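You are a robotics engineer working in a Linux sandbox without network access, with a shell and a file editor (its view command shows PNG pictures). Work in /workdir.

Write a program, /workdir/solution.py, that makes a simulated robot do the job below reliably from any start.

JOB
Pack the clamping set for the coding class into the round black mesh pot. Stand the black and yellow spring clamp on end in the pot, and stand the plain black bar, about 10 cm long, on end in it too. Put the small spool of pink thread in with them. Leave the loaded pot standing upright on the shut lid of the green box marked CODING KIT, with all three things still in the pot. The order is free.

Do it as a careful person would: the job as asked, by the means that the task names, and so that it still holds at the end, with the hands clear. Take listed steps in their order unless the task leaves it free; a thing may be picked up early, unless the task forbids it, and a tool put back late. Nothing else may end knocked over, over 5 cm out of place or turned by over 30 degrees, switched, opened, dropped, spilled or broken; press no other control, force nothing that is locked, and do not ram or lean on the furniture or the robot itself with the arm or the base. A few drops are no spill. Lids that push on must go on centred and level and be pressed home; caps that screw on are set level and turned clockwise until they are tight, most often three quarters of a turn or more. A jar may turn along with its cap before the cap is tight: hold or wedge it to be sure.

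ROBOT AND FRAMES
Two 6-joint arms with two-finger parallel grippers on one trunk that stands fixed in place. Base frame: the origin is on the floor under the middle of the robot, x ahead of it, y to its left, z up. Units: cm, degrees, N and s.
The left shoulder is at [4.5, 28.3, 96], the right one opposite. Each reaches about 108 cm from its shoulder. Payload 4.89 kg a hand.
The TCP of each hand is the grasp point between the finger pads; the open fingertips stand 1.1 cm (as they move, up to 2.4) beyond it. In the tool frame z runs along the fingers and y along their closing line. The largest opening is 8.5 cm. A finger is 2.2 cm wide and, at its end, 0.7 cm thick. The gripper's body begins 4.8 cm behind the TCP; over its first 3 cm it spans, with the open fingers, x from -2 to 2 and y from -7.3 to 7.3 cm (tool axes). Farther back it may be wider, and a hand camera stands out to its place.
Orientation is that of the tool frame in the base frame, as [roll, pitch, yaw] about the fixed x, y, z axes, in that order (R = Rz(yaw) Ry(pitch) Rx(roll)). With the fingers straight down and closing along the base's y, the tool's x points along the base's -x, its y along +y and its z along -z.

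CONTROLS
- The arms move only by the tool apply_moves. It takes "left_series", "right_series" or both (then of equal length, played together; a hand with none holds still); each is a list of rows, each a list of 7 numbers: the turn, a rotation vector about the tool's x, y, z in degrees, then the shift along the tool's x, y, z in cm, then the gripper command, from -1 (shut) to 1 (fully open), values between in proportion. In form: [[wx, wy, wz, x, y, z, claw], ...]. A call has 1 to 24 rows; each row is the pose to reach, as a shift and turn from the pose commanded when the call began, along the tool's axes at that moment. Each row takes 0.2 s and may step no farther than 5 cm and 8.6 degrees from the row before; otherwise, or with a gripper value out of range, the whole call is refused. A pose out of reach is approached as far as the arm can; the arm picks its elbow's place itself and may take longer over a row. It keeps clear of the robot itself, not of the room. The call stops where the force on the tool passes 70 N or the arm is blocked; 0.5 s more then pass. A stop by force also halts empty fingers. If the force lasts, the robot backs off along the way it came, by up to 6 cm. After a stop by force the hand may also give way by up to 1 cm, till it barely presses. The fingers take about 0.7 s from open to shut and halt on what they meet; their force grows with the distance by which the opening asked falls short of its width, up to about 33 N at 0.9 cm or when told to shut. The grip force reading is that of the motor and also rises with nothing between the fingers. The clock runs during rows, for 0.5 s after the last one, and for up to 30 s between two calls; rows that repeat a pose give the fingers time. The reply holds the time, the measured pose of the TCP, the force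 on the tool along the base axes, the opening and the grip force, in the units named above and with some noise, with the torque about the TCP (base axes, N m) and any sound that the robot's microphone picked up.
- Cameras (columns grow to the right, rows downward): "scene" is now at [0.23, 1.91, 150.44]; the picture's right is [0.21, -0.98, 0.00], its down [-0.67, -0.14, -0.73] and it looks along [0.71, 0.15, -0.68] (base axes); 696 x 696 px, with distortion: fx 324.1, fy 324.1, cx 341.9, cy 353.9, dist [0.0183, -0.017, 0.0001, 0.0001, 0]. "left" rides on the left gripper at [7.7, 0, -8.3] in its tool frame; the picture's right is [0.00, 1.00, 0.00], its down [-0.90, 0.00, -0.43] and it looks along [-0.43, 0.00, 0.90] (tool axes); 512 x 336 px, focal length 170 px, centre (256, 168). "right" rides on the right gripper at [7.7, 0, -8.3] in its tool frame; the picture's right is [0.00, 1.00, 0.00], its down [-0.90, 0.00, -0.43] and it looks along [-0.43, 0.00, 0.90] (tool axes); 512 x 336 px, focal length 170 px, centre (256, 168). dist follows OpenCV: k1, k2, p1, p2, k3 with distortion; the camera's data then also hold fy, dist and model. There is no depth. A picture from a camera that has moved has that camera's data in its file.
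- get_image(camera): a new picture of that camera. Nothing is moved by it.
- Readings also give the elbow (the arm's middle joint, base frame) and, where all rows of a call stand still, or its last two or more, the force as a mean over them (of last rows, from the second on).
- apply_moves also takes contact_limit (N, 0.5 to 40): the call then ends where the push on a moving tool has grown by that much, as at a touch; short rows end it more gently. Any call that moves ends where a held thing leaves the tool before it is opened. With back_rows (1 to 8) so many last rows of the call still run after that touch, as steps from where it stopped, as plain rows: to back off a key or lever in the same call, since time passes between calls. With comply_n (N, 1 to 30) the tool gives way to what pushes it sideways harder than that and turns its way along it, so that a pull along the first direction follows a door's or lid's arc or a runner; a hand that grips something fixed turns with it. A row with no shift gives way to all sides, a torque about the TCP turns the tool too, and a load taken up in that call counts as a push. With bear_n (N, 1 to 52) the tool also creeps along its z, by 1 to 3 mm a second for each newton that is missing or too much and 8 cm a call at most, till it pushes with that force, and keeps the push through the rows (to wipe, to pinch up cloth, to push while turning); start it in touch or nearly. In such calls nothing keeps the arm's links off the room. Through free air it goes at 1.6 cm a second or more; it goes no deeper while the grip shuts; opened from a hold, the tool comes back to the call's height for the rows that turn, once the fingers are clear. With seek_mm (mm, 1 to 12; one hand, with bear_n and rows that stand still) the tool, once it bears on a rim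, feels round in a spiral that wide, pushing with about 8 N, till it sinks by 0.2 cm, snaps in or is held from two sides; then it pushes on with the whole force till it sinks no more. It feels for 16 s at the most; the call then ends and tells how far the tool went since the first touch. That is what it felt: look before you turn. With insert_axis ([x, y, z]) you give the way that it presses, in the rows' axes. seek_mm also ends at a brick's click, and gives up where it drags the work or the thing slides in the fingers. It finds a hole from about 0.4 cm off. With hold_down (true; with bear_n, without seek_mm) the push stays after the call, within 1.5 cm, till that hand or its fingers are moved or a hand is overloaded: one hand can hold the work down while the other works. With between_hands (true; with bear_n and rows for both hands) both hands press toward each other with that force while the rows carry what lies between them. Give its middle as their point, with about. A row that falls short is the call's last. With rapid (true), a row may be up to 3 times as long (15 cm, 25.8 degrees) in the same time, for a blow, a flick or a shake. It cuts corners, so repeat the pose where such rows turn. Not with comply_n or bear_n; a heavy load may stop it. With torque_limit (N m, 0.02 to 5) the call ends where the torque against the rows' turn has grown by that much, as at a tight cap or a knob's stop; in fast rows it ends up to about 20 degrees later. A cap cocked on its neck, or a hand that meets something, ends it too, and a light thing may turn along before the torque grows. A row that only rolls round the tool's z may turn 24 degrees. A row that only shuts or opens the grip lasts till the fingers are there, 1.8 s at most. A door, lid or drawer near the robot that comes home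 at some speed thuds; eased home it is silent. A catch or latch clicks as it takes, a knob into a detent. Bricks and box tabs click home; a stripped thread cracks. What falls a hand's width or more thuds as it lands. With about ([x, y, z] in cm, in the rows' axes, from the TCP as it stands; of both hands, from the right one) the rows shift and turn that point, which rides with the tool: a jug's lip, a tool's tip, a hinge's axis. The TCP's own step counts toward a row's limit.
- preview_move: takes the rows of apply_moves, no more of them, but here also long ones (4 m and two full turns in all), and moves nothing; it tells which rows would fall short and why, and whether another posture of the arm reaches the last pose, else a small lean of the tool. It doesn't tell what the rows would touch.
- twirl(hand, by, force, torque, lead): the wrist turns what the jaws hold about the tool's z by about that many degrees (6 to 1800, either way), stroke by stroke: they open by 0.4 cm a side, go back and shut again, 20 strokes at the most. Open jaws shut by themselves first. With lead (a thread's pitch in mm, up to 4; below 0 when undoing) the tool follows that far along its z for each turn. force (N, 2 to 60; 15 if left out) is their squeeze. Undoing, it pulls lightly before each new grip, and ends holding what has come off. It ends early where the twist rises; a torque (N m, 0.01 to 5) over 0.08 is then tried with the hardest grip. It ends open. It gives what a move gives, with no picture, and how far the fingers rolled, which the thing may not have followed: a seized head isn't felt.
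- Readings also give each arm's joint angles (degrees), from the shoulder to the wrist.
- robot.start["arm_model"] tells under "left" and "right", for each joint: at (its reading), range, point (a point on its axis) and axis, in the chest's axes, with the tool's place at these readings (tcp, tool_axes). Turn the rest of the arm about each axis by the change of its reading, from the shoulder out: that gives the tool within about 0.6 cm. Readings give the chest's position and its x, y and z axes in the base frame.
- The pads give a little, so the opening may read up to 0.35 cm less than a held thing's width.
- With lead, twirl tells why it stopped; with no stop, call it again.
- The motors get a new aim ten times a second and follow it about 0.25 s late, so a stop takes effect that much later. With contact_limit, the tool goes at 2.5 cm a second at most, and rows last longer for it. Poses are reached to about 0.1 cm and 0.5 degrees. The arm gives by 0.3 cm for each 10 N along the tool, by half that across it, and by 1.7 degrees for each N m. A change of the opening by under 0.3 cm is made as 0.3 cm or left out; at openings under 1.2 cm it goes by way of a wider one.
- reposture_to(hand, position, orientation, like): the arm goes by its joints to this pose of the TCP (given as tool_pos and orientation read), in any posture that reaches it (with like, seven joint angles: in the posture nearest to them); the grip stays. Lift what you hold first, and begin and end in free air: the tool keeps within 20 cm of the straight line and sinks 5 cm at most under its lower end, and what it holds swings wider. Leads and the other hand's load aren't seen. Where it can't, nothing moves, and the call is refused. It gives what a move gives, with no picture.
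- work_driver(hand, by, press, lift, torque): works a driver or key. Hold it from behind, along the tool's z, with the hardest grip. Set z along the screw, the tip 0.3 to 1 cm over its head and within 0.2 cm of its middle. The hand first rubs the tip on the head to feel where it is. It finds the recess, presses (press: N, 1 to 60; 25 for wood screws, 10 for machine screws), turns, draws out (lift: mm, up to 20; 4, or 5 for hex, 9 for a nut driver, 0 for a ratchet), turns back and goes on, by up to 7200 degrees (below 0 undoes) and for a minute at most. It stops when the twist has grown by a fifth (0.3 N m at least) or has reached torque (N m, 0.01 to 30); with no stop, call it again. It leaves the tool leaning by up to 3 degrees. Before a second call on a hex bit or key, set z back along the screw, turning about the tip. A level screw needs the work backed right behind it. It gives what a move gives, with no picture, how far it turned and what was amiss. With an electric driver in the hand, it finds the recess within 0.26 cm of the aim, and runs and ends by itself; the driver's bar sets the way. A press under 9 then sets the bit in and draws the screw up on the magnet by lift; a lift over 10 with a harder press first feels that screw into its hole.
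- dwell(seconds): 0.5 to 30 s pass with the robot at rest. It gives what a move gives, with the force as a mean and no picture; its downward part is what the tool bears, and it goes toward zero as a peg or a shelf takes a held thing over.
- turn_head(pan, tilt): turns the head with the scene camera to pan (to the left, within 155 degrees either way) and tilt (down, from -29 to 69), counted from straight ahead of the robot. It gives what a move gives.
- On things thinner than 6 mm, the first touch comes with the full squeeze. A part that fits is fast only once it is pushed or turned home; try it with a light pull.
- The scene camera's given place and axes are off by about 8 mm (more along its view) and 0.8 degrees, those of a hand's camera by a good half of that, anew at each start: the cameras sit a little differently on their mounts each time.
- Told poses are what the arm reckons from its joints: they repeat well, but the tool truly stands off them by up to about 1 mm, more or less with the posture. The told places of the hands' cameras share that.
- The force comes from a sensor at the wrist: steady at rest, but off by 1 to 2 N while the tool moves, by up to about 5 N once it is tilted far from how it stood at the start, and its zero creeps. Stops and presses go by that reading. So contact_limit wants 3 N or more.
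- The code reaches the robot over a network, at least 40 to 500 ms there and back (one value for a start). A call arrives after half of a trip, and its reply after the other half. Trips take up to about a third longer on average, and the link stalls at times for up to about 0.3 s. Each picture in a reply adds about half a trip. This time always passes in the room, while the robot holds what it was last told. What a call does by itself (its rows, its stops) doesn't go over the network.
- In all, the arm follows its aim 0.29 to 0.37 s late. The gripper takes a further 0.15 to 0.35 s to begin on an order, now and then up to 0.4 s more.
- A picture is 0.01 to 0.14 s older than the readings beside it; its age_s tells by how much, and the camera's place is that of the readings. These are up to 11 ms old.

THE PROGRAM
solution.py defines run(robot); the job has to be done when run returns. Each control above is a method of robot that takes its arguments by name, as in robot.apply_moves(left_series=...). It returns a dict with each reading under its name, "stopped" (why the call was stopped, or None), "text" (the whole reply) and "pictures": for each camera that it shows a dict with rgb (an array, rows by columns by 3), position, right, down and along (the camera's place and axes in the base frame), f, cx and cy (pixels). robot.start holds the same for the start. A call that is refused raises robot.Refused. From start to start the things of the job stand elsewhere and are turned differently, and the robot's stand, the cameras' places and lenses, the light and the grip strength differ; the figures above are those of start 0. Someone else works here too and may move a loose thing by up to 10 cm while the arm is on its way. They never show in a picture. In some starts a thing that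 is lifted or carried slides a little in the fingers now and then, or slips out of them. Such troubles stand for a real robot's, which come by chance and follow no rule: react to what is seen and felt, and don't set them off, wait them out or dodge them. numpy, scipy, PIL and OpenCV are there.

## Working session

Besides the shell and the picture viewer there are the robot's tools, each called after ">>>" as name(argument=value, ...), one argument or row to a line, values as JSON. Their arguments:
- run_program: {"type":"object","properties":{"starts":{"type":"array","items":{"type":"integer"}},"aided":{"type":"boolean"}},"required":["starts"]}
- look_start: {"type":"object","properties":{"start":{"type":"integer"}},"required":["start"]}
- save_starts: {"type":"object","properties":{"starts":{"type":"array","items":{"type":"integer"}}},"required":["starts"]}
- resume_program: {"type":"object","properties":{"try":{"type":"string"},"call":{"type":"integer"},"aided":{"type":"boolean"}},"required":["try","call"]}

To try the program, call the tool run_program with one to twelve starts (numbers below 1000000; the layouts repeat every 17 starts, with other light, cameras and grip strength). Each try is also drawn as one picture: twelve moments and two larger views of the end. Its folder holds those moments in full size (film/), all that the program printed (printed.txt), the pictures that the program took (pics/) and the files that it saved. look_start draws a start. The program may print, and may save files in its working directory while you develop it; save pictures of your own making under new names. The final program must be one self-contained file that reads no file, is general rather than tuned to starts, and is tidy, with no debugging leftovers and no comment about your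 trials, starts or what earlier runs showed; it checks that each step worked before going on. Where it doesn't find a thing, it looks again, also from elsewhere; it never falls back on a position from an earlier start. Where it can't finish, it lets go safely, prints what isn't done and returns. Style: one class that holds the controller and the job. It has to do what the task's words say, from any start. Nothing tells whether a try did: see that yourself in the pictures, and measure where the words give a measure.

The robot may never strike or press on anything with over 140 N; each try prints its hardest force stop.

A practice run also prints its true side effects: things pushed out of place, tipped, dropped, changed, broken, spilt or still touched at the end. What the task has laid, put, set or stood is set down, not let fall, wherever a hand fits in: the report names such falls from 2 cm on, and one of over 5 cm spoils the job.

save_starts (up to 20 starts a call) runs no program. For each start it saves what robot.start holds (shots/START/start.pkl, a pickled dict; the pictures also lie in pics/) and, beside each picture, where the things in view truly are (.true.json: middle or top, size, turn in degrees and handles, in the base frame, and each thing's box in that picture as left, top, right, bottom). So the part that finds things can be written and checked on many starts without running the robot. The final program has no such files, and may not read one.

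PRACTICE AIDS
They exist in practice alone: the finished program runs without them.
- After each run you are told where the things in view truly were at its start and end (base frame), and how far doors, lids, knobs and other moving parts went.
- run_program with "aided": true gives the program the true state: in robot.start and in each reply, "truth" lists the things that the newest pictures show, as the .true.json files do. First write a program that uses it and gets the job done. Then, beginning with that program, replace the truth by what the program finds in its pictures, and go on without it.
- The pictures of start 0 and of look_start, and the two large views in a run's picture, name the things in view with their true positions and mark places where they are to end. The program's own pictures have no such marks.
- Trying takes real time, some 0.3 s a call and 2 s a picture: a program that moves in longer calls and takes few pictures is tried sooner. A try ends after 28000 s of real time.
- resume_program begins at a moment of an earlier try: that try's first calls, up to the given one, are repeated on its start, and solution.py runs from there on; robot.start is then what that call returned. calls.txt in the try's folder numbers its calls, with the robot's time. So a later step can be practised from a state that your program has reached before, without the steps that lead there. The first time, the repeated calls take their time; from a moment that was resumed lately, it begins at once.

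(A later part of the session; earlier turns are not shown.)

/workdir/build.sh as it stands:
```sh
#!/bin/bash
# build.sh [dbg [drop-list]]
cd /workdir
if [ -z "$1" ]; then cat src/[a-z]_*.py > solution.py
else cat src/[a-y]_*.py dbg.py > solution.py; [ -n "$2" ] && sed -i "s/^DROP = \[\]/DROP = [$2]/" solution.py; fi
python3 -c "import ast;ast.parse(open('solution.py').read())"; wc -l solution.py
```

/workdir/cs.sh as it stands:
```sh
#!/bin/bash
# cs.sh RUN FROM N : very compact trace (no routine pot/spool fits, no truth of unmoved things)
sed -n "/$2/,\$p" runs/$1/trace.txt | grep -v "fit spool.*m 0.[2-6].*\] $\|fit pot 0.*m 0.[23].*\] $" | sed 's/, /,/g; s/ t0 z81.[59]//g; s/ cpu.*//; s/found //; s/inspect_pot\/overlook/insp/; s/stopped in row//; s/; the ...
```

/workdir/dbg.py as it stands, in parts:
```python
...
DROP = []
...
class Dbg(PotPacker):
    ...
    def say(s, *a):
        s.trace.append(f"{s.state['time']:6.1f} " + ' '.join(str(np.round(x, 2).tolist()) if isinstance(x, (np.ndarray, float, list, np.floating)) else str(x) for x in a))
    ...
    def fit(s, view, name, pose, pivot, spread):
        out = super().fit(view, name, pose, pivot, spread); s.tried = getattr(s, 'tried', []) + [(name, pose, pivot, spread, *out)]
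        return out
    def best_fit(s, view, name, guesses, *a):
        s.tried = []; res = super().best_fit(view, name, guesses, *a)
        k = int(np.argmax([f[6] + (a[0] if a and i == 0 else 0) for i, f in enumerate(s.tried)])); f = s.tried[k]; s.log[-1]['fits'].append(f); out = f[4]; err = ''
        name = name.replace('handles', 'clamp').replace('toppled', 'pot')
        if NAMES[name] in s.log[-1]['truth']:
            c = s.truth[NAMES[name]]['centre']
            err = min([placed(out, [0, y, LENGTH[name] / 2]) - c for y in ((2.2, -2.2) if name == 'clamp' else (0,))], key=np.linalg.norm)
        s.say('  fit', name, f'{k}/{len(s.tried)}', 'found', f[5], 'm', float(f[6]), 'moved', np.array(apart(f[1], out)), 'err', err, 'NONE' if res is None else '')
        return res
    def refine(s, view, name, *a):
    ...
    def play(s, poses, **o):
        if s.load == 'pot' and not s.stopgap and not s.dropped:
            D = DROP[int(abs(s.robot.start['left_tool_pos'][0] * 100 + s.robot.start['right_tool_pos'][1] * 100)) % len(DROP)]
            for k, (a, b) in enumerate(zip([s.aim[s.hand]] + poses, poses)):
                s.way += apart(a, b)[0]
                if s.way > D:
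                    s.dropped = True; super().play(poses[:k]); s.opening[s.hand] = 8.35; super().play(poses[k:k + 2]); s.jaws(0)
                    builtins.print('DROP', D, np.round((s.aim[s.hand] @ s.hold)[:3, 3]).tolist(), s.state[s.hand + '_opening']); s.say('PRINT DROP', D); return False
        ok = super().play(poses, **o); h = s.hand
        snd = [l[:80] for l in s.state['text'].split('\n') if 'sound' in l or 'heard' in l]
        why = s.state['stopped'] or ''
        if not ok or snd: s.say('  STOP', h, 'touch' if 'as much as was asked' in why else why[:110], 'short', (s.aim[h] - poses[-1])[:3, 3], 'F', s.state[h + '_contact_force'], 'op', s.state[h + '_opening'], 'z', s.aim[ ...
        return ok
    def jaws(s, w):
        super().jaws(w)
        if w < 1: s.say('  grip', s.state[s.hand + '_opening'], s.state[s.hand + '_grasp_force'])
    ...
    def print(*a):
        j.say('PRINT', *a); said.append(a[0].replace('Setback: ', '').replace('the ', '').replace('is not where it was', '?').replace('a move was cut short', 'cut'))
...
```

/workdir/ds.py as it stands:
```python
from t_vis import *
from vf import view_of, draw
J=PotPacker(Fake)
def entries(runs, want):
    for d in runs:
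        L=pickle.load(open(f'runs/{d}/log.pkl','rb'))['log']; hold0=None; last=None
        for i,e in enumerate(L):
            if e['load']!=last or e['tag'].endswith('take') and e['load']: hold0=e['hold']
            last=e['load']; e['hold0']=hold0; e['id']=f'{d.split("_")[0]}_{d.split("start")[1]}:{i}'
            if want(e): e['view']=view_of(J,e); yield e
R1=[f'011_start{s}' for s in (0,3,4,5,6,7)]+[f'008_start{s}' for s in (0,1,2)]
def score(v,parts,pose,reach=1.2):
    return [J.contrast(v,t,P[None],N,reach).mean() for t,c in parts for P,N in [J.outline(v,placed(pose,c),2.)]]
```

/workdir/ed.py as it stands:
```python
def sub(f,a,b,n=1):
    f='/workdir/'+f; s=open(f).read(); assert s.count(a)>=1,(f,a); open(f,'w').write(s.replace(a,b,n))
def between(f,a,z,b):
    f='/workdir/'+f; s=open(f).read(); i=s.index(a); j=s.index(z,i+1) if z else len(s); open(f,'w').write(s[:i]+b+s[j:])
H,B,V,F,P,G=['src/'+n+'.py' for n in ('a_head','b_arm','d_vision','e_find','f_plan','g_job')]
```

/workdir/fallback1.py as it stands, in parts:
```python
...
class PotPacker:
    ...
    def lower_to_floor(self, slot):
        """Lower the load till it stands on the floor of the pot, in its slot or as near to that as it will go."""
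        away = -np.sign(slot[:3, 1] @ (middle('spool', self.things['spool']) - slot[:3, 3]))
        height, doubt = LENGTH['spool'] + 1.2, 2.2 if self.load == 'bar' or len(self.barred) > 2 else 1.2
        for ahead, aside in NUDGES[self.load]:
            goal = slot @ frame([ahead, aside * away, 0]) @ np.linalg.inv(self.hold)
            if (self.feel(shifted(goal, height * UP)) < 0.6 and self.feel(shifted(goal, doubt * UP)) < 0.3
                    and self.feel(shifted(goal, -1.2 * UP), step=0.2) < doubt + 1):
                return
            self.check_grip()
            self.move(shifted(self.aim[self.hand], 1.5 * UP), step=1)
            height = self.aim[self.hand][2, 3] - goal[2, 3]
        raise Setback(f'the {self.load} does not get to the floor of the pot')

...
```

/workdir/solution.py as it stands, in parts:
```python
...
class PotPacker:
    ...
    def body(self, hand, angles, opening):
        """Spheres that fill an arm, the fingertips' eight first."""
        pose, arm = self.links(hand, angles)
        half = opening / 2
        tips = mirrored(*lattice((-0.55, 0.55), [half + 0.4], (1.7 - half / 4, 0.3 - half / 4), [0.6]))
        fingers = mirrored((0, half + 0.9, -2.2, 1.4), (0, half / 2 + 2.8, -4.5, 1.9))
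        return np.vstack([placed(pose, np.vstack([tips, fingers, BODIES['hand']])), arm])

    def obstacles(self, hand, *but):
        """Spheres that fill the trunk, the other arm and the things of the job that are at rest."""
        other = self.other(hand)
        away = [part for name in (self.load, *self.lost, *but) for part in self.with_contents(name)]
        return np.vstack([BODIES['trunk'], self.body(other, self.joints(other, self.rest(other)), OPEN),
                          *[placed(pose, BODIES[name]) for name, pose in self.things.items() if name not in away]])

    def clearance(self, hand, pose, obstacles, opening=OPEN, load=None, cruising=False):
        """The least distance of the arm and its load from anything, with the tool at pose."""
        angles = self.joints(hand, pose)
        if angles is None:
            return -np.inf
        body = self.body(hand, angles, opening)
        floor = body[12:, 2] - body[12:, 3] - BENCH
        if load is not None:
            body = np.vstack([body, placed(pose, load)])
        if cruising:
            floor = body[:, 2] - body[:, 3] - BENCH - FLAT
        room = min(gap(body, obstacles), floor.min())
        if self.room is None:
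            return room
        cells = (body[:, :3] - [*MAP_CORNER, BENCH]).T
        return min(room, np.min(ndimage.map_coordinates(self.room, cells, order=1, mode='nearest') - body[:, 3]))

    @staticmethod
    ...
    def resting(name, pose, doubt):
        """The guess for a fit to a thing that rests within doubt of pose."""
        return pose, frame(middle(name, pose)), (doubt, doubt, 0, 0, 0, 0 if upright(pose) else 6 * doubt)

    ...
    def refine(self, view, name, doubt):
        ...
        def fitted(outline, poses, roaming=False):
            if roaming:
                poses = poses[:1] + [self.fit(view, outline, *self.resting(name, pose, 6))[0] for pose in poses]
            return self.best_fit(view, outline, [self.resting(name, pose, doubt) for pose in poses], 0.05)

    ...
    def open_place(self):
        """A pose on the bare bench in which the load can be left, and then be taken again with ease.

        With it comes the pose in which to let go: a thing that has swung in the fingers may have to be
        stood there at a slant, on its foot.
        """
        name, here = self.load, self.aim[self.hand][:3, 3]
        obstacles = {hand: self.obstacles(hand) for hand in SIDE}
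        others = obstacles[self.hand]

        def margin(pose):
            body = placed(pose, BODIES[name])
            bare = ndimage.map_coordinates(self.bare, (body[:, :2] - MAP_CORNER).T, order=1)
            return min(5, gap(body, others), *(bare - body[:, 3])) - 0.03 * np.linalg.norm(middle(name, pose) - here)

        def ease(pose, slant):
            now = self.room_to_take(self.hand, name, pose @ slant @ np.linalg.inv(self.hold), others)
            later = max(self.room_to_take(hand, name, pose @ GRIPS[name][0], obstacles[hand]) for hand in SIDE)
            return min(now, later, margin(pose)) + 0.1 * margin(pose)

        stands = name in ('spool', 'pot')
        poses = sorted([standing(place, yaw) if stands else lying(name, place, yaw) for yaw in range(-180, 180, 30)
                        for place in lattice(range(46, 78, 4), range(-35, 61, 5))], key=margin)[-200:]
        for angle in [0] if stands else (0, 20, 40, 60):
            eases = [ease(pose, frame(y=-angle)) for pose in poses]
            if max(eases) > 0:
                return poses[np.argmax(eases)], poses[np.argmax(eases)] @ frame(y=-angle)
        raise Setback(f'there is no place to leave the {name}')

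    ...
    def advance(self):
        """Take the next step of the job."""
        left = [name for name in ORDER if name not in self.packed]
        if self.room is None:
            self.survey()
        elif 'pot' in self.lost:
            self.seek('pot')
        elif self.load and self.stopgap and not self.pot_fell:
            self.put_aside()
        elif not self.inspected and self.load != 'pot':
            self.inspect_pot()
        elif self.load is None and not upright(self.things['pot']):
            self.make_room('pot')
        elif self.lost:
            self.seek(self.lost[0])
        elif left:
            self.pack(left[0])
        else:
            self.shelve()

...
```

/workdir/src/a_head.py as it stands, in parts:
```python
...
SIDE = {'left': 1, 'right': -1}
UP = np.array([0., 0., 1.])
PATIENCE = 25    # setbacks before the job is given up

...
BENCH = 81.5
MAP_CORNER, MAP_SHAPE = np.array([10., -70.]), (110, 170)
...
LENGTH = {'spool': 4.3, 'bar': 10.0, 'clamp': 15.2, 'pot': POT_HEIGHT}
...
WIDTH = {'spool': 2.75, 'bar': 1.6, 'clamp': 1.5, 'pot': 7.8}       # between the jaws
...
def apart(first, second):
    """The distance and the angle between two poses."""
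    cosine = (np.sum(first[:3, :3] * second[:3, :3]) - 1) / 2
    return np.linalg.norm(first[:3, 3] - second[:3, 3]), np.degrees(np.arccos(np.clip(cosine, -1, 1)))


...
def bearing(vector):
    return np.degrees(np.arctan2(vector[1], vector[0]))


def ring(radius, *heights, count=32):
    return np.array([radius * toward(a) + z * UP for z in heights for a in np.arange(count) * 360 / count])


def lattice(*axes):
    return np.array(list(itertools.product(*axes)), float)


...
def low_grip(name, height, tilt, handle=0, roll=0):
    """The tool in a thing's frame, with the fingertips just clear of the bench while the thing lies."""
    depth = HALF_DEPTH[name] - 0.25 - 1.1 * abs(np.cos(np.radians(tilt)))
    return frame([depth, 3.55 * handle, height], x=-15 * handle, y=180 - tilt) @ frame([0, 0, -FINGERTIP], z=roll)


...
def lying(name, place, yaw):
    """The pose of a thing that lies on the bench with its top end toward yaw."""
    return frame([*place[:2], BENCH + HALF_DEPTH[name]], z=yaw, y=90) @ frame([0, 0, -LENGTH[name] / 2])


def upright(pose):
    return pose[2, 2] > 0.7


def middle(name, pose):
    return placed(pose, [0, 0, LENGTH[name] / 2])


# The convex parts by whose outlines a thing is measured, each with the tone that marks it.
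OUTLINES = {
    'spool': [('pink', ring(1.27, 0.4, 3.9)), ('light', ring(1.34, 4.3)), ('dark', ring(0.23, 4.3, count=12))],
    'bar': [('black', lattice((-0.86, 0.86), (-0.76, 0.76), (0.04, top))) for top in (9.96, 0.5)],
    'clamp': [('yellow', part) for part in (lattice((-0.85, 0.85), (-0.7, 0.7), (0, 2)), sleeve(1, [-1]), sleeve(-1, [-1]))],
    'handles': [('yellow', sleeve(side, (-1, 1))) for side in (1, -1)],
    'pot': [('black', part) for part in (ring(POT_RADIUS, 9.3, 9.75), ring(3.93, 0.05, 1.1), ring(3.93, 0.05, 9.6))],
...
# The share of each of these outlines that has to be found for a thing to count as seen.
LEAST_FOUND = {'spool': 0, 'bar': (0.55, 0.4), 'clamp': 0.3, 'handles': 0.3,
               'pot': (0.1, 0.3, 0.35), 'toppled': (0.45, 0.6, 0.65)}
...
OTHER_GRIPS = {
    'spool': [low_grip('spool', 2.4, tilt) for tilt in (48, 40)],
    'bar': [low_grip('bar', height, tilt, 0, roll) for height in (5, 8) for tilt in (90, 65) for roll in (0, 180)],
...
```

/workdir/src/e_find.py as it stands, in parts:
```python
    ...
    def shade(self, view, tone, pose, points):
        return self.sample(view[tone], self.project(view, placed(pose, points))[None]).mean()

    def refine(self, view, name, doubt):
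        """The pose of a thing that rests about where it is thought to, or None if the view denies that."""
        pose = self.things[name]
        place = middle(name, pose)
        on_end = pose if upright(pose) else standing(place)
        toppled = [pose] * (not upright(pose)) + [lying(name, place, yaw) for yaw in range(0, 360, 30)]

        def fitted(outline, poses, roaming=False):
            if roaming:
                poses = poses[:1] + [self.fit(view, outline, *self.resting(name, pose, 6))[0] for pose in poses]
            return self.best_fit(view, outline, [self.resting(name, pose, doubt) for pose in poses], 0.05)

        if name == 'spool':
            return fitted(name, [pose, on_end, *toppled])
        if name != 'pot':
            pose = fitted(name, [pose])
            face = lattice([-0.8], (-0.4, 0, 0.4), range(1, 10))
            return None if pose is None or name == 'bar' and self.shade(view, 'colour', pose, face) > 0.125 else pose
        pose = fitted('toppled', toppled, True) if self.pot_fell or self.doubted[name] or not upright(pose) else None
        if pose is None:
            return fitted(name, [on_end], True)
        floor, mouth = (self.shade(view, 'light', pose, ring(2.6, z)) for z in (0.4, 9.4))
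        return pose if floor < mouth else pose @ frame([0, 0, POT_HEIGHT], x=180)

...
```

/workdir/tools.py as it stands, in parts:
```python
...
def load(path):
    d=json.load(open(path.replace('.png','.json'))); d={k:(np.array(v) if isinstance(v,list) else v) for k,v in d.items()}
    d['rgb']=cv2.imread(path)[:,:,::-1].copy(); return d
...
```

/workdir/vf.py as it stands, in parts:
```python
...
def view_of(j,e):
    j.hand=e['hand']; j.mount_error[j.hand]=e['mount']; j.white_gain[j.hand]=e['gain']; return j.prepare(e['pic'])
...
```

View /workdir/v/a.png

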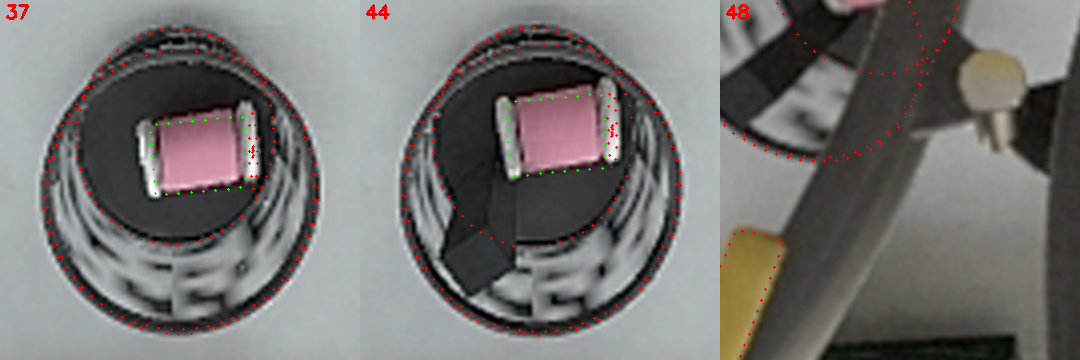

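```bash
cd /workdir && cat > e1.py <<'E'
from ed import *
sub(G,'''        """Lower the load till it stands on the floor of the pot, in its slot or as near to that as it will go."""
''','''        """Lower the load till it stands on the floor of the pot, in its slot or as near to that as it will go.

        If that has failed before, it may come to stand on a spool that lies there.
        """
''')
sub(G,"2.2 if self.load == 'bar' or len(self.barred) > 2 else 1.2","3.3 if len(self.barred) > 1 else 2.2 if self.load == 'bar' else 1.2")
E
python3 e1.py; ./cs.sh 017_start1 'DROP' 32
```

```text
 312.8 PRINT DROP 30
 312.8 PRINT there is no way for the pot.
 313.9 PIC 55 recover/follow_pot spool:[66.5,8.8,83.1] t95 z81.2 pot:[65.2,5.4,85.4] t90 z80.7 bar:[70.0,26.2,82.4] t180 z81.5 clamp:[73.1,-5.3,112.9] t86 z105.0
 313.9 fit pot 0/2 [0.03,0.26,0.1] m 0.05 moved [0.81,0.0] err [8.98,-8.93,26.5] NONE
 319.1 PIC 56 insp spool:[66.5,8.8,83.1] t95 z81.2 pot:[65.2,5.4,85.4] t90 z80.7 bar:[70.0,26.2,82.4] t180 z81.5 clamp:[72.5,-14.2,109.3] t39 z103.5
 319.1 fit pot 9/13 [0.15,0.51,0.42] m 0.18 moved [0.06,0.88] err [13.56,-1.5,0.1] NONE
 319.1 fit pot 1/2 [0.49,0.05,0.29] m 0.11 moved [0.93,0.0] err [12.93,-1.73,1.0] NONE
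 319.1 PRINT the pot is not where it was.
 328.3 PIC 57 insp spool:[66.5,8.8,83.1] t95 z81.2 pot:[65.2,5.4,85.4] t90 z80.7 bar:[70.0,26.2,82.4] t180 z81.5 clamp:[75.6,-14.7,109.2] t39 z103.4
 328.3 fit pot 11/13 [0.73,0.74,0.94] m 0.35 moved [0.77,6.22] err [0.05,-0.48,0.1] 
 328.3 PRINT the pot is off its place.
 335.5 PIC 58 insp spool:[66.5,8.8,83.1] t95 z81.2 pot:[65.2,5.4,85.4] t90 z80.7 bar:[70.0,26.2,82.4] t180 z81.5 clamp:[69.9,-5.2,109.2] t39 z103.5
 335.5 fit pot 0/14 [0.67,0.44,0.66] m 0.23 moved [0.13,0.69] err [0.08,-0.38,0.1] NONE
 335.5 fit pot 0/2 [0.42,0.16,0.41] m 0.12 moved [0.38,0.0] err [0.13,-0.11,1.0] NONE
 335.5 PRINT the pot is not where it was.
 344.4 PIC 59 insp spool:[66.5,8.8,83.1] t95 z81.2 pot:[65.2,5.4,85.4] t90 z80.7 bar:[70.0,26.2,82.4] t180 z81.5 clamp:[58.9,-4.2,109.3] t39 z103.5
 344.4 fit pot 10/14 [0.08,0.66,0.57] m 0.3 moved [0.06,0.89] err [13.87,-0.65,0.1] NONE
 344.4 fit pot 1/2 [0.56,0.06,0.37] m 0.19 moved [0.06,0.0] err [10.29,-0.32,1.0] NONE
 344.4 PRINT the pot is not where it was.
 370.4 search pot [64.5,1.5,86.4] true [65.2,5.4,85.4] 90
 374.2 PIC 69 insp spool:[66.5,8.8,83.1] t95 z81.2 pot:[65.2,5.4,85.4] t90 z80.7 bar:[70.0,26.2,82.4] t180 z81.5 clamp:[63.5,-9.6,109.2] t39 z103.4
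 374.2 fit pot 9/13 [0.36,0.82,0.71] m 0.24 moved [0.23,0.9] err [-0.12,-0.31,0.1] NONE
 374.2 fit pot 1/2 [0.5,0.06,0.39] m 0.18 moved [0.02,0.0] err [10.91,-1.27,1.0] NONE
 374.2 PRINT the pot is not where it was.
 381.2 PIC 70 insp spool:[66.5,8.8,83.1] t95 z81.2 pot:[65.2,5.4,85.4] t90 z80.7 bar:[70.0,26.2,82.4] t180 z81.5 clamp:[69.2,-8.5,109.2] t39 z103.4
 381.2 fit pot 9/13 [0.38,0.78,0.69] m 0.26 moved [0.34,1.32] err [0.01,-0.34,0.1] NONE
 381.2 fit pot 0/2 [0.39,0.14,0.34] m 0.09 moved [1.97,0.0] err [-0.15,-5.79,1.0] NONE
 381.2 PRINT the pot is not where it was.
 389.4 PIC 71 insp spool:[66.5,8.8,83.1] t95 z81.2 pot:[65.2,5.4,85.4] t90 z80.7 bar:[70.0,26.2,82.4] t180 z81.5 clamp:[58.2,-7.5,109.2] t39 z103.3
 389.4 fit pot 9/13 [0.04,0.67,0.6] m 0.27 moved [0.11,1.01] err [13.8,-0.77,0.1] NONE
 389.4 fit pot 1/2 [0.62,0.0,0.32] m 0.19 moved [0.1,0.0] err [10.0,-0.76,1.0] NONE
 389.4 PRINT the pot is not where it was.
```

```bash
cd /workdir && cat > e1.py <<'E'
from ed import *
sub(G,"elif self.load and self.stopgap and not self.pot_fell:","elif self.load and self.stopgap:")
sub(P,'''        obstacles = {hand: self.obstacles(hand) for hand in SIDE}
        others = obstacles[self.hand]
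''','''        obstacles = {hand: self.obstacles(hand) for hand in SIDE}
        others = obstacles[self.hand]
        if self.pot_fell:    # it may have bounced anywhere near
            others = np.vstack([others, [*self.things['pot'][:2, 3], BENCH - 5, 16]])
''')
sub(F,'''                poses = poses[:1] + [self.fit(view, outline, *self.resting(name, pose, 6))[0] for pose in poses]
''','''                roamed = [self.fit(view, outline, *self.resting(name, pose, 6))[0] for pose in poses]
                poses = poses[:1] + [pose for pose in roamed if self.room_at(middle(name, pose) + 8 * UP) > 3]
''')
sub(B,'''        if self.room is None:
            return room
        cells = (body[:, :3] - [*MAP_CORNER, BENCH]).T
        return min(room, np.min(ndimage.map_coordinates(self.room, cells, order=1, mode='nearest') - body[:, 3]))
''','''        return room if self.room is None else min(room, np.min(self.room_at(body[:, :3]) - body[:, 3]))

    def room_at(self, points):
        cells = np.atleast_2d(points) - [*MAP_CORNER, BENCH]
        return ndimage.map_coordinates(self.room, cells.T, order=1, mode='nearest')
''')
between('dbg.py',"        if s.load == 'pot' and not s.stopgap and not s.dropped:","        ok = super()",'''        what, D = (DROP or [(0, 0)])[int(abs(s.robot.start['left_tool_pos'][0] * 100 + s.robot.start['right_tool_pos'][1] * 100)) % max(1, len(DROP))]
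        if s.load == what and not s.stopgap and not s.dropped:
            for k, (a, b) in enumerate(zip([s.aim[s.hand]] + poses, poses)):
                s.way += apart(a, b)[0]
                if s.way > D:
                    s.dropped = True; super().play(poses[:k]); s.opening[s.hand] = min(8.35, WIDTH[what] + 1); super().play(poses[k:k + 2]); s.jaws(0)
                    builtins.print('DROP', what, D, np.round((s.aim[s.hand] @ s.hold)[:3, 3]).tolist(), s.state[s.hand + '_opening']); s.say('PRINT DROP', what, D); return False
''')
E
python3 e1.py; sed -i 's/^PATIENCE = 25 /PATIENCE = 25 /' src/a_head.py; ./build.sh dbg "('spool',10),('spool',25),('pot',30),('spool',40)"; sed -i 's/^PATIENCE = 25/PATIENCE = 12/' solution.py
```

```text
1334 solution.py
```

>>> run_program(
  starts=[1],
  aided=true,
)

```text
start 1: the program ran to its end; ended at 488 s after 274 calls; force stops 0; side effects: none; picture: runs/019_start1/film.png
truly, at the start (base frame, cm): thread spool middle [52.0, -18.7, 83.6], turned -100.0 degrees; pen pot middle [69.4, -3.4, 86.4], turned 159.0 degrees; spring clamp middle [60.0, 44.7, 82.7], turned -74.0 degrees; black spacer bar middle [65.5, -20.0, 82.4], turned -149.0 degrees; kit box middle [92.0, 1.3, 103.4], turned -91.0 degrees
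truly, at the end (base frame, cm): thread spool middle [92.6, -0.8, 109.2], turned 25.0 degrees; pen pot middle [90.8, 0.5, 111.6], turned 170.0 degrees; spring clamp middle [91.2, -1.5, 114.7], turned -172.0 degrees; black spacer bar middle [92.5, 2.1, 112.1], turned -44.0 degrees; kit box middle [92.0, 1.2, 103.4], turned -91.0 degrees; lamp pouch middle [45.6, -55.2, 82.3], turned -48.0 degrees; light sensor pouch middle [49.9, -47.0, 82.2], turned -119.0 degrees
truly, parts that move: spray bottle trigger turns from 0 (shut) to 20 (open) degrees: -0 at the start, -0 to -0 on the way, -0 at the end; science class set lid turns from 0 (shut) to 130 (open) degrees: -0 at the start, -0 to -0 on the way, -0 at the end; coding kit lid turns from 0 (shut) to 130 (open) degrees: -0 at the start, -0 to -0 on the way, -0 at the end; motors kit lid turns from 0 (shut) to 130 (open) degrees: -0 at the start, -0 to -0 on the way, -0 at the end; first circuits lid turns from 0 (shut) to 130 (open) degrees: -0 at the start, -0 to -0 on the way, -0 at the end; middle window handle turns from 0 (shut) to 110 (open) degrees: -0 at the start, -0 to -0 on the way, -0 at the end
DROP spool 40 [70.0, 6.0, 100.0] 0.0
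cut. spool ?. spool is off its place. jaws did not close on spool. Done.
```

```bash
cd /workdir && ./cs.sh 019_start1 'DROP' 34 's/pot:\[[^]]*\]//'
```

```text
 82.0 PRINT DROP spool 40
 82.0 PRINT a move was cut short.
 86.5 PIC 21 insp 
 86.5 fit spool 21/22 [0.0,0.17,0.0] m 0.01 moved [0.51,1.77] err [10.36,-8.5,0.4] NONE
 107.9 search spool [59.0,3.5,83.65] true [58.0,4.2,82.9] 90
 111.7 PIC 31 seek/overlook 
 111.7 plan spool right tilt 16.0 slot 56.0
 116.6 PIC 32 take 
 119.8 PIC 33 take 
 119.8 fit spool 0/14 [0.46,0.13,0.0] m 0.13 moved [0.76,0.0] err [1.23,-0.15,0.75] NONE
 119.8 PRINT the spool is not where it was.
 127.2 PIC 34 insp 
 127.2 fit spool 0/22 [0.47,0.03,0.0] m 0.12 moved [1.06,0.0] err [0.18,-1.17,1.15] NONE
 147.8 search spool [58.5,4.0,83.65] true [58.0,4.2,82.9] 90
 150.9 PIC 44 seek/overlook 
 150.9 plan spool left tilt 16.0 slot 56.0
 162.5 PIC 45 take 
 162.5 PRINT the spool is off its place.
 166.6 PIC 46 insp 
 169.3 PIC 47 make_room/overlook 
 178.5 PIC 48 make_room/take 
 181.9 PIC 49 make_room/take 
 189.6 grip 1.65 41.4
 194.3 PRINT the jaws did not close on the spool.
 205.4 PIC 50 insp 
 207.9 PIC 51 make_room/overlook 
 217.1 PIC 52 make_room/take 
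 220.5 PIC 53 make_room/take 
 228.2 grip 2.72 41.2
 232.1 PIC 54 make_room/take spool:[57.6,4.1,96.9] t90 z95.3 
 240.5 PIC 55 put_aside spool:[57.9,5.1,92.3] t178 z90.1 
 248.2 STOP left touch short [0.01,-0.02,1.93] F [1.3,0.5,0.5] op 2.72 z 85.17
 257.1 PIC 56 insp
 257.1 fit pot 0/2 [0.51,0.94,0.6] m 0.23 moved [0.12,0.0] err 
```

```bash
cd /workdir && grep -A1 "PIC \(3[1-3]\|4[4-9]\|5[0-3]\)" runs/019_start1/trace.txt | grep "fit spool" | cut -c1-150;  python3 vf.py 5 019_start1 x4,30 31 32 33 44 45 47 48 49 52 53
```

```text
 111.7   fit spool 0/14 found [1.0, 0.15, 0.0] m 0.26 moved [1.25, 0.0] err [-0.14, -0.18, 0.75] 
 116.6   fit spool 0/14 found [0.73, 0.0, 0.83] m 0.23 moved [0.6, 0.0] err [0.47, -0.15, 0.75] 
 119.8   fit spool 0/14 found [0.46, 0.13, 0.0] m 0.13 moved [0.76, 0.0] err [1.23, -0.15, 0.75] NONE
 150.9   fit spool 0/14 found [1.0, 0.0, 0.0] m 0.27 moved [0.54, 0.0] err [-0.03, -0.27, 0.75] 
 162.5   fit spool 2/14 found [0.67, 0.33, 0.0] m 0.23 moved [1.24, 7.09] err [1.13, -0.14, 0.0] 
 169.3   fit spool 0/15 found [0.74, 0.18, 0.5] m 0.26 moved [0.72, 2.17] err [0.42, -0.06, 0.0] 
 178.5   fit spool 0/15 found [0.74, 0.92, 0.5] m 0.26 moved [0.29, 0.02] err [0.63, -0.24, 0.0] 
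 181.9   fit spool 0/15 found [0.72, 0.89, 0.17] m 0.31 moved [0.09, 0.01] err [0.57, -0.19, 0.0] 
 207.9   fit spool 0/15 found [0.81, 0.83, 0.0] m 0.34 moved [0.68, 0.6] err [0.4, -0.05, 0.0] 
 217.1   fit spool 0/15 found [0.62, 0.38, 0.5] m 0.22 moved [0.3, 0.68] err [0.64, -0.21, 0.0] 
 220.5   fit spool 0/15 found [0.6, 0.67, 0.5] m 0.3 moved [0.03, 0.02] err [0.66, -0.18, 0.0] 
```

View /workdir/v/a.png

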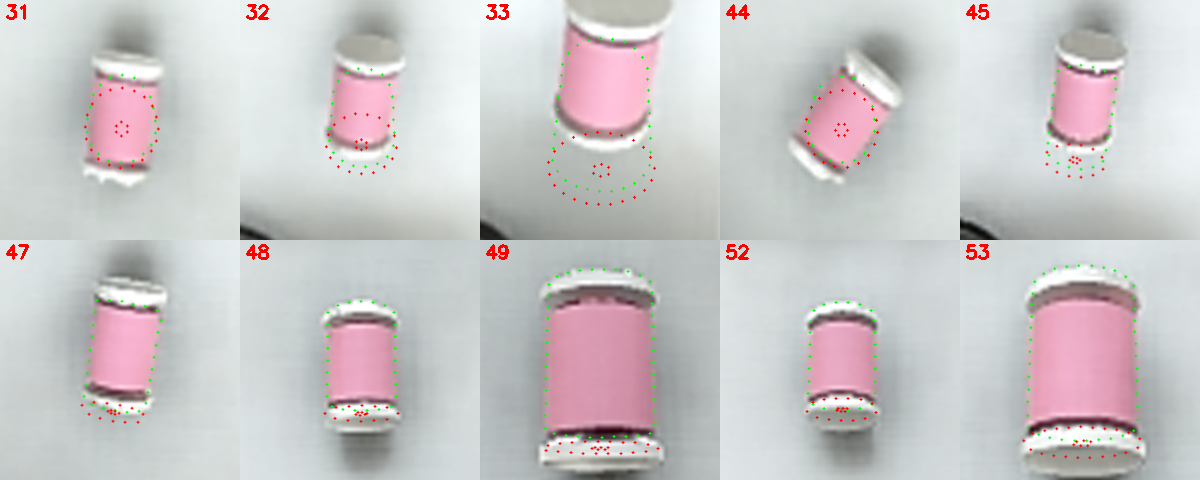

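```bash
cd /workdir && cat > t_ro.py <<'E'
from ds import *
L=pickle.load(open('runs/019_start1/log.pkl','rb'))['log']
E=[L[i] for i in (31,32,33,44,45,47,48,49,52,53)]
def half(r,a,b,lim): R=ring(r,a,b); return R[R[:,0]<lim]
VAR={'full':[('pink',ring(1.27,.65,3.65))],'half':[('pink',half(1.27,.6,3.7,.1))],
 'strip':[('pink',half(1.27,.6,3.7,-1.0)),('pink',half(1.27,1.7,2.6,.3))],
 'strip2':[('pink',lattice([-1.1],(-1.1,1.1),(.6,3.7))),('pink',ring(1.27,1.8,2.5))],
 'cap':[('pink',half(1.29,.6,3.7,-.4))]}
for k,o in VAR.items():
    OUTLINES['r']=o; R=[]
    for e in E:
        v=view_of(J,e); c=np.array(e['truth']['thread spool']['centre'])
        p,f,m=max([J.fit(v,'r',*J.resting('spool',lying('spool',c+[.5,-.4,0],y),.8)) for y in range(0,180,30)],key=lambda x:x[2])
        R.append((*np.round(middle('spool',p)-c,1)[:2].tolist(),round(bearing(p[:3,2])%180),round(float(m),2)))
    print(k,str(R).replace(' ',''))
print([e['truth']['thread spool']['yaw'] for e in E])
print([round(float(J.shade(view_of(J,e),'pink',e['fits'][0][4],ring(.9,4.3))),2) for e in E[:4]])
E
python3 t_ro.py
```

```text
full [(0.2,-0.2,174,0.96),(0.3,-0.1,169,0.67),(0.1,-0.0,174,0.6),(0.2,-0.1,173,0.95),(0.3,-0.1,173,0.71),(0.1,-0.0,172,0.95),(0.3,-0.2,173,0.85),(0.3,-0.1,172,0.95),(0.4,-0.2,173,0.74),(0.3,-0.1,172,0.73)]
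half [(0.1,-0.2,174,0.96),(0.4,-0.1,173,0.85),(0.8,-0.1,172,0.63),(0.2,-0.1,174,0.93),(0.3,-0.0,172,0.89),(0.1,-0.0,174,0.93),(0.3,-0.2,172,0.91),(0.3,-0.1,171,0.94),(0.4,-0.2,172,0.89),(0.4,-0.2,171,0.8)]
strip [(0.1,-0.2,150,0.41),(-0.0,-0.1,149,0.53),(0.0,0.0,176,0.48),(0.1,-0.0,155,0.39),(-0.2,-0.0,146,0.51),(0.1,0.1,152,0.41),(0.2,-0.2,147,0.41),(0.2,-0.1,150,0.33),(0.0,-0.1,147,0.45),(0.9,-0.8,89,0.33)]
strip2 [(0.0,-0.2,172,0.62),(-0.0,-0.1,172,0.77),(0.0,-0.0,175,0.63),(0.1,-0.2,174,0.6),(-0.1,-0.1,171,0.75),(-0.0,-0.0,172,0.62),(0.2,-0.1,175,0.63),(0.1,-0.1,171,0.57),(0.2,-0.1,173,0.69),(0.1,-0.1,171,0.6)]
cap [(0.1,-0.2,173,0.96),(0.2,-0.2,174,0.9),(0.2,-0.1,171,0.76),(0.1,-0.2,173,0.96),(0.2,-0.1,171,0.92),(0.0,-0.0,172,0.96),(0.3,-0.2,172,0.94),(0.2,-0.1,171,0.95),(0.3,-0.2,171,0.93),(0.3,-0.1,170,0.93)]
[82.0, 82.0, 82.0, 82.0, 82.0, 82.0, 82.0, 82.0, 81.0, 81.0]
[1.0, 0.44, 0.0, 0.99]
```

```bash
cd /workdir && cat > e1.py <<'E'
from ed import *
sub(F,'''            return fitted(name, [pose, on_end, *toppled])
''','''            stood, rolled = fitted(name, [on_end]), fitted('rolled', toppled)
            if stood is None or self.shade(view, 'pink', stood, ring(0.9, LENGTH[name])) > 0.3:
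                return rolled
            return stood if upright(pose) or rolled is None else rolled
''')
sub(H,"    'bar': [('black',","    'rolled': [('pink', lattice([-1.1], (-1.1, 1.1), (0.6, 3.7))), ('pink', ring(1.27, 1.8, 2.5))],\n    'bar': [('black',")
sub(H,"{'spool': 0, 'bar'","{'spool': 0, 'rolled': (0.6, 0.3), 'bar'")
sub(H,"low_grip('spool', 2.4, tilt)","low_grip('spool', 2.8, tilt)")
sub(H,"# The convex parts by whose outlines a thing is measured, each with the tone that marks it.","# The convex parts by whose outlines a thing is measured, each with the tone that marks it.\n# On their sides the spool counts as rolled, and the pot as toppled.")
sub('dbg.py',".replace('toppled', 'pot')",".replace('toppled', 'pot').replace('rolled', 'spool')")
E
python3 e1.py; cat > t_ro2.py <<'E'
from ds import *
import collections
for e in entries(['019_start1','017_start1','017_start2','015_start8','015_start5','017_start9'],lambda e:e['fits'] and e['fits'][0][0]=='spool' and e['load'] is None and 'inspect' not in e['tag'] and 'thread spool' in e['truth']):
    J.things=dict(e['things']); T=e['truth']['thread spool']; t=time.time()
    if T['tilt']==90 and 'seek' not in e['tag']: J.things['spool']=lying('spool',T['centre'],T['yaw']+90)
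    p=J.refine(e['view'],'spool',.8)
    r=J.fit(e['view'],'rolled',*J.resting('spool',lying('spool',T['centre'],0),.8))
    print(e['id'],T['tilt'],None if p is None else (upright(p),np.round(middle('spool',p)-T['centre'],1)[:2].tolist()),np.round(r[1],1),round(time.time()-t,1),end=' | ')
E
python3 t_ro2.py | sed 's/np.True_/U/g; s/np.False_/L/g; s/, /,/g'
```

```text
019_1:18 0 (U,[0.1,-0.0]) [0.5 0.8] 0.8 | 019_1:19 0 (U,[0.2,-0.0]) [0.5 0.9] 1.1 | 019_1:31 90 (L,[0.0,-0.2]) [1.  0.4] 0.9 | 019_1:32 90 (L,[-0.0,-0.1]) [1.  0.7] 0.8 | 019_1:33 90 (L,[0.0,-0.1]) [1.  0.5] 1.5 | 019_1:44 90 (L,[0.1,-0.2]) [1.  0.4] 1.1 | 019_1:45 90 (L,[-0.1,-0.1]) [1.  0.7] 0.9 | 019_1:47 90 (L,[-0.0,-0.0]) [1.  0.4] 0.9 | 019_1:48 90 (L,[0.1,-0.1]) [1.  0.4] 0.9 | 019_1:49 90 (L,[0.1,-0.1]) [1.  0.3] 1.4 | 019_1:51 90 (L,[0.0,-0.0]) [1.  0.4] 0.9 | 019_1:52 90 (L,[0.2,-0.2]) [1.  0.6] 0.9 | 019_1:53 90 (L,[0.1,-0.1]) [1.  0.3] 1.4 | 017_1:18 0 (U,[0.1,-0.1]) [0.5 0.8] 0.8 | 017_1:19 0 None [0.6 0.7] 0.9 | 017_1:30 0 (U,[0.1,-0.1]) [0.  0.3] 0.8 | 017_1:31 0 (U,[0.1,-0.1]) [0.4 0.8] 0.7 | 017_1:32 0 (U,[0.1,-0.0]) [0.6 1. ] 0.9 | 017_2:18 0 (U,[0.0,-0.3]) [0.5 0.7] 0.9 | 017_2:19 0 (U,[0.1,-0.3]) [0.5 0.7] 1.0 | 015_8:18 0 (U,[-0.1,-0.0]) [0.5 0.7] 1.1 | 015_8:19 0 (U,[0.0,-0.1]) [0.4 0.6] 0.9 | 015_5:18 0 (U,[-0.1,-0.1]) [0.5 0.8] 0.9 | 015_5:19 0 (U,[-0.1,-0.0]) [0.5 0.9] 1.0 | 017_9:18 0 (U,[0.1,-0.1]) [0.5 0.8] 0.8 | 017_9:19 0 (U,[0.2,-0.1]) [0.5 0.9] 1.1 | 
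```

```bash
cd /workdir && sed -i "s/'rolled': (0.6, 0.3)/'rolled': (0.8, 0)/" src/a_head.py && ./build.sh dbg "('pot',12),('spool',22),('pot',26),('spool',12),('pot',19)"; sed -i 's/^PATIENCE = 25/PATIENCE = 12/' solution.py
```

```text
1339 solution.py
```

>>> run_program(
  starts=[1,3,4,6,7,12],
  aided=true,
)

```text
start 1: the program ran to its end; ended at 473 s after 259 calls; force stops 0; side effects: pen pot tipped; clamp is still touched; clamp/arm is still touched; pen pot was dropped, not set down; pen pot was let fall 19 cm into its place; picture: runs/020_start1/film.png
truly, at the start (base frame, cm): thread spool middle [52.0, -18.7, 83.6], turned -100.0 degrees; pen pot middle [69.4, -3.4, 86.4], turned 159.0 degrees; spring clamp middle [60.0, 44.7, 82.7], turned -74.0 degrees; black spacer bar middle [65.5, -20.0, 82.4], turned -149.0 degrees; kit box middle [92.0, 1.3, 103.4], turned -91.0 degrees
truly, at the end (base frame, cm): thread spool middle [69.6, -12.0, 83.3], turned 51.0 degrees; pen pot middle [70.4, -13.6, 85.4], turned -154.0 degrees; spring clamp middle [29.7, -54.0, 116.3], turned 174.0 degrees; black spacer bar middle [71.7, -17.9, 83.0], turned 128.0 degrees; kit box middle [92.0, 1.3, 103.4], turned -91.0 degrees; lamp pouch middle [45.6, -55.2, 82.3], turned -48.0 degrees; light sensor pouch middle [49.9, -47.0, 82.2], turned -119.0 degrees
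truly, parts that move: spray bottle trigger turns from 0 (shut) to 20 (open) degrees: -0 at the start, -0 to -0 on the way, -0 at the end; science class set lid turns from 0 (shut) to 130 (open) degrees: -0 at the start, -0 to -0 on the way, -0 at the end; coding kit lid turns from 0 (shut) to 130 (open) degrees: -0 at the start, -0 to -0 on the way, -0 at the end; motors kit lid turns from 0 (shut) to 130 (open) degrees: -0 at the start, -0 to -0 on the way, -0 at the end; first circuits lid turns from 0 (shut) to 130 (open) degrees: -0 at the start, -0 to -0 on the way, -0 at the end; middle window handle turns from 0 (shut) to 110 (open) degrees: -0 at the start, -0 to -0 on the way, -0 at the end
DROP pot 19 [70.0, -4.0, 102.0] 5.6
spool ?. cut. pot ?.x5 pot is off its place.x2 pot ?.x3 clamp ?. Not done: clamp is not in pot; pot does not stand on lid.

start 3: the program ran to its end; ended at 715 s after 392 calls; force stops 0; side effects: none; picture: runs/020_start3/film.png
truly, at the start (base frame, cm): thread spool middle [58.3, -13.4, 83.6], turned 70.0 degrees; pen pot middle [53.8, -6.2, 86.4], turned 177.0 degrees; spring clamp middle [57.2, 17.7, 82.7], turned -102.0 degrees; black spacer bar middle [53.9, -21.1, 82.4], turned -106.0 degrees; kit box middle [92.0, 1.3, 103.4], turned -91.0 degrees
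truly, at the end (base frame, cm): thread spool middle [92.5, -0.1, 109.2], turned -54.0 degrees; pen pot middle [90.9, 0.5, 111.6], turned -168.0 degrees; spring clamp middle [91.0, -1.6, 114.8], turned -154.0 degrees; black spacer bar middle [91.6, 2.7, 112.1], turned 37.0 degrees; kit box middle [92.0, 1.3, 103.4], turned -91.0 degrees; lamp pouch middle [45.6, -55.2, 82.3], turned -48.0 degrees; light sensor pouch middle [49.9, -47.0, 82.2], turned -119.0 degrees
truly, parts that move: spray bottle trigger turns from 0 (shut) to 20 (open) degrees: -0 at the start, -0 to -0 on the way, -0 at the end; science class set lid turns from 0 (shut) to 130 (open) degrees: -0 at the start, -0 to -0 on the way, -0 at the end; first circuits lid turns from 0 (shut) to 130 (open) degrees: -0 at the start, -0 to -0 on the way, -0 at the end; coding kit lid turns from 0 (shut) to 130 (open) degrees: -0 at the start, -0 to -0 on the way, -0 at the end; motors kit lid turns from 0 (shut) to 130 (open) degrees: -0 at the start, -0 to -0 on the way, -0 at the end; middle window handle turns from 0 (shut) to 110 (open) degrees: -0 at the start, -0 to -0 on the way, -0 at the end
DROP pot 19 [54.0, -6.0, 88.0] 5.59
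cut.x3 pot has slipped out. cut. clamp is off its place. Done.

start 4: the program ran to its end; ended at 698 s after 438 calls; force stops 0; side effects: clamp is still touched; clamp/arm is still touched; pen pot was dropped, not set down; pen pot was let fall 11 cm into its place; picture: runs/020_start4/film.png
truly, at the start (base frame, cm): thread spool middle [64.4, -8.7, 83.6], turned -145.0 degrees; pen pot middle [54.2, 17.1, 86.4], turned -94.0 degrees; spring clamp middle [58.3, 65.2, 82.7], turned 57.0 degrees; black spacer bar middle [69.4, 13.6, 82.4], turned -119.0 degrees; kit box middle [92.0, 11.3, 103.4], turned -91.0 degrees
truly, at the end (base frame, cm): thread spool middle [55.6, 16.0, 84.0], turned 166.0 degrees; pen pot middle [54.5, 17.9, 86.4], turned -100.0 degrees; spring clamp middle [30.8, 50.0, 116.4], turned 164.0 degrees; black spacer bar middle [56.4, 18.7, 86.9], turned -47.0 degrees; kit box middle [92.0, 11.3, 103.4], turned -91.0 degrees; lamp pouch middle [45.6, -45.2, 82.3], turned -48.0 degrees; fan pouch middle [52.0, -57.1, 83.6], turned -60.0 degrees
truly, parts that move: spray bottle trigger turns from 0 (shut) to 20 (open) degrees: -0 at the start, -0 to -0 on the way, -0 at the end; science class set lid turns from 0 (shut) to 130 (open) degrees: -0 at the start, -0 to -0 on the way, -0 at the end; coding kit lid turns from 0 (shut) to 130 (open) degrees: -0 at the start, -0 to -0 on the way, -0 at the end; first circuits lid turns from 0 (shut) to 130 (open) degrees: -0 at the start, -0 to -0 on the way, -0 at the end; motors kit lid turns from 0 (shut) to 130 (open) degrees: -0 at the start, -0 to -0 on the way, -0 at the end
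DROP pot 12 [54.0, 17.0, 96.0] 5.6
cut. clamp ?.2 Not done: clamp is not in pot; pot does not stand on lid.

start 6: the program ran to its end; ended at 848 s after 459 calls; force stops 0; side effects: pen pot was dropped, not set down; picture: runs/020_start6/film.png
truly, at the start (base frame, cm): thread spool middle [58.1, 10.4, 83.6], turned -81.0 degrees; pen pot middle [72.0, 5.5, 86.4], turned 160.0 degrees; spring clamp middle [72.5, 28.3, 82.7], turned -168.0 degrees; black spacer bar middle [55.0, -26.3, 82.4], turned 2.0 degrees; kit box middle [97.0, 6.3, 103.4], turned -91.0 degrees
truly, at the end (base frame, cm): thread spool middle [75.2, -3.4, 84.0], turned -34.0 degrees; pen pot middle [73.3, -2.3, 86.4], turned -118.0 degrees; spring clamp middle [58.0, -2.1, 82.7], turned -102.0 degrees; black spacer bar middle [73.3, -2.3, 86.4], turned -13.0 degrees; kit box middle [97.0, 6.3, 103.4], turned -91.0 degrees; lamp pouch middle [50.6, -50.2, 82.3], turned -48.0 degrees
truly, parts that move: science class set lid turns from 0 (shut) to 130 (open) degrees: -0 at the start, -0 to -0 on the way, -0 at the end; spray bottle trigger turns from 0 (shut) to 20 (open) degrees: -0 at the start, -0 to -0 on the way, -0 at the end; coding kit lid turns from 0 (shut) to 130 (open) degrees: -0 at the start, -0 to -0 on the way, -0 at the end; motors kit lid turns from 0 (shut) to 130 (open) degrees: -0 at the start, -0 to -0 on the way, -0 at the end; first circuits lid turns from 0 (shut) to 130 (open) degrees: -0 at the start, -0 to -0 on the way, -0 at the end
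DROP pot 12 [72.0, 6.0, 96.0] 5.56
bar ?. cut.x2 pot ?. pot is off its place. clamp has caught on rim. clamp does not get to floor of pot.x6 cut. Not done: clamp is not in pot; pot does not stand on lid.

start 7: the program ran to its end; ended at 639 s after 330 calls; force stops 0; side effects: thread on the floor; picture: runs/020_start7/film.png
truly, at the start (base frame, cm): thread spool middle [51.0, 12.4, 83.6], turned -101.0 degrees; pen pot middle [63.4, 12.1, 86.4], turned -82.0 degrees; spring clamp middle [71.6, 28.0, 82.7], turned 72.0 degrees; black spacer bar middle [54.8, 3.3, 82.4], turned 7.0 degrees; kit box middle [92.0, 6.3, 103.4], turned -91.0 degrees
truly, at the end (base frame, cm): thread spool middle [34.9, 22.1, 2.1], turned -112.0 degrees; pen pot middle [63.4, 12.1, 86.4], turned -82.0 degrees; spring clamp middle [71.6, 28.0, 82.7], turned 72.0 degrees; black spacer bar middle [54.8, 3.3, 82.4], turned 7.0 degrees; kit box middle [92.0, 6.3, 103.4], turned -91.0 degrees; lamp pouch middle [45.6, -50.2, 82.3], turned -48.0 degrees
truly, parts that move: spray bottle trigger turns from 0 (shut) to 20 (open) degrees: -0 at the start, -0 to -0 on the way, -0 at the end; science class set lid turns from 0 (shut) to 130 (open) degrees: -0 at the start, -0 to -0 on the way, -0 at the end; coding kit lid turns from 0 (shut) to 130 (open) degrees: -0 at the start, -0 to -0 on the way, -0 at the end; motors kit lid turns from 0 (shut) to 130 (open) degrees: -0 at the start, -0 to -0 on the way, -0 at the end; first circuits lid turns from 0 (shut) to 130 (open) degrees: -0 at the start, -0 to -0 on the way, -0 at the end; test key slides from 0 (shut) to 2 (open) mm: -0 at the start, -0 to -0 on the way, -0 at the end
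DROP spool 22 [61.0, 16.0, 98.0] 0.0
cut. spool ?.2 Not done: spool is not in pot; bar is not in pot; clamp is not in pot; pot does not stand on lid.

start 12: the program ran to its end; ended at 648 s after 389 calls; force stops 0; side effects: none; picture: runs/020_start12/film.png
truly, at the start (base frame, cm): thread spool middle [72.9, -2.1, 83.6], turned 133.0 degrees; pen pot middle [58.0, -6.3, 86.4], turned 145.0 degrees; spring clamp middle [58.6, 14.6, 82.7], turned 39.0 degrees; black spacer bar middle [77.4, -18.2, 82.4], turned -158.0 degrees; kit box middle [97.0, 1.3, 103.4], turned -91.0 degrees
truly, at the end (base frame, cm): thread spool middle [59.3, -7.9, 84.0], turned -179.0 degrees; pen pot middle [57.9, -6.4, 86.4], turned 145.0 degrees; spring clamp middle [58.6, 14.6, 82.7], turned 39.0 degrees; black spacer bar middle [77.6, -18.6, 82.4], turned -93.0 degrees; kit box middle [97.0, 1.3, 103.4], turned -91.0 degrees; lamp pouch middle [50.6, -55.2, 82.3], turned -48.0 degrees
truly, parts that move: science class set lid turns from 0 (shut) to 130 (open) degrees: -0 at the start, -0 to -0 on the way, -0 at the end; first circuits lid turns from 0 (shut) to 130 (open) degrees: -0 at the start, -0 to -0 on the way, -0 at the end; coding kit lid turns from 0 (shut) to 130 (open) degrees: -0 at the start, -0 to -0 on the way, -0 at the end; motors kit lid turns from 0 (shut) to 130 (open) degrees: -0 at the start, -0 to -0 on the way, -0 at the end; spray bottle trigger turns from 0 (shut) to 20 (open) degrees: -0 at the start, -0 to -0 on the way, -0 at the end
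DROP spool 22 [62.0, 3.0, 100.0] 0.0
cut. spool is off its place. cut. bar ?.x5 bar is off its place. bar ?. bar is off its place. bar ?. bar is off its place. Not done: bar is not in pot; clamp is not in pot; pot does not stand on lid.
```

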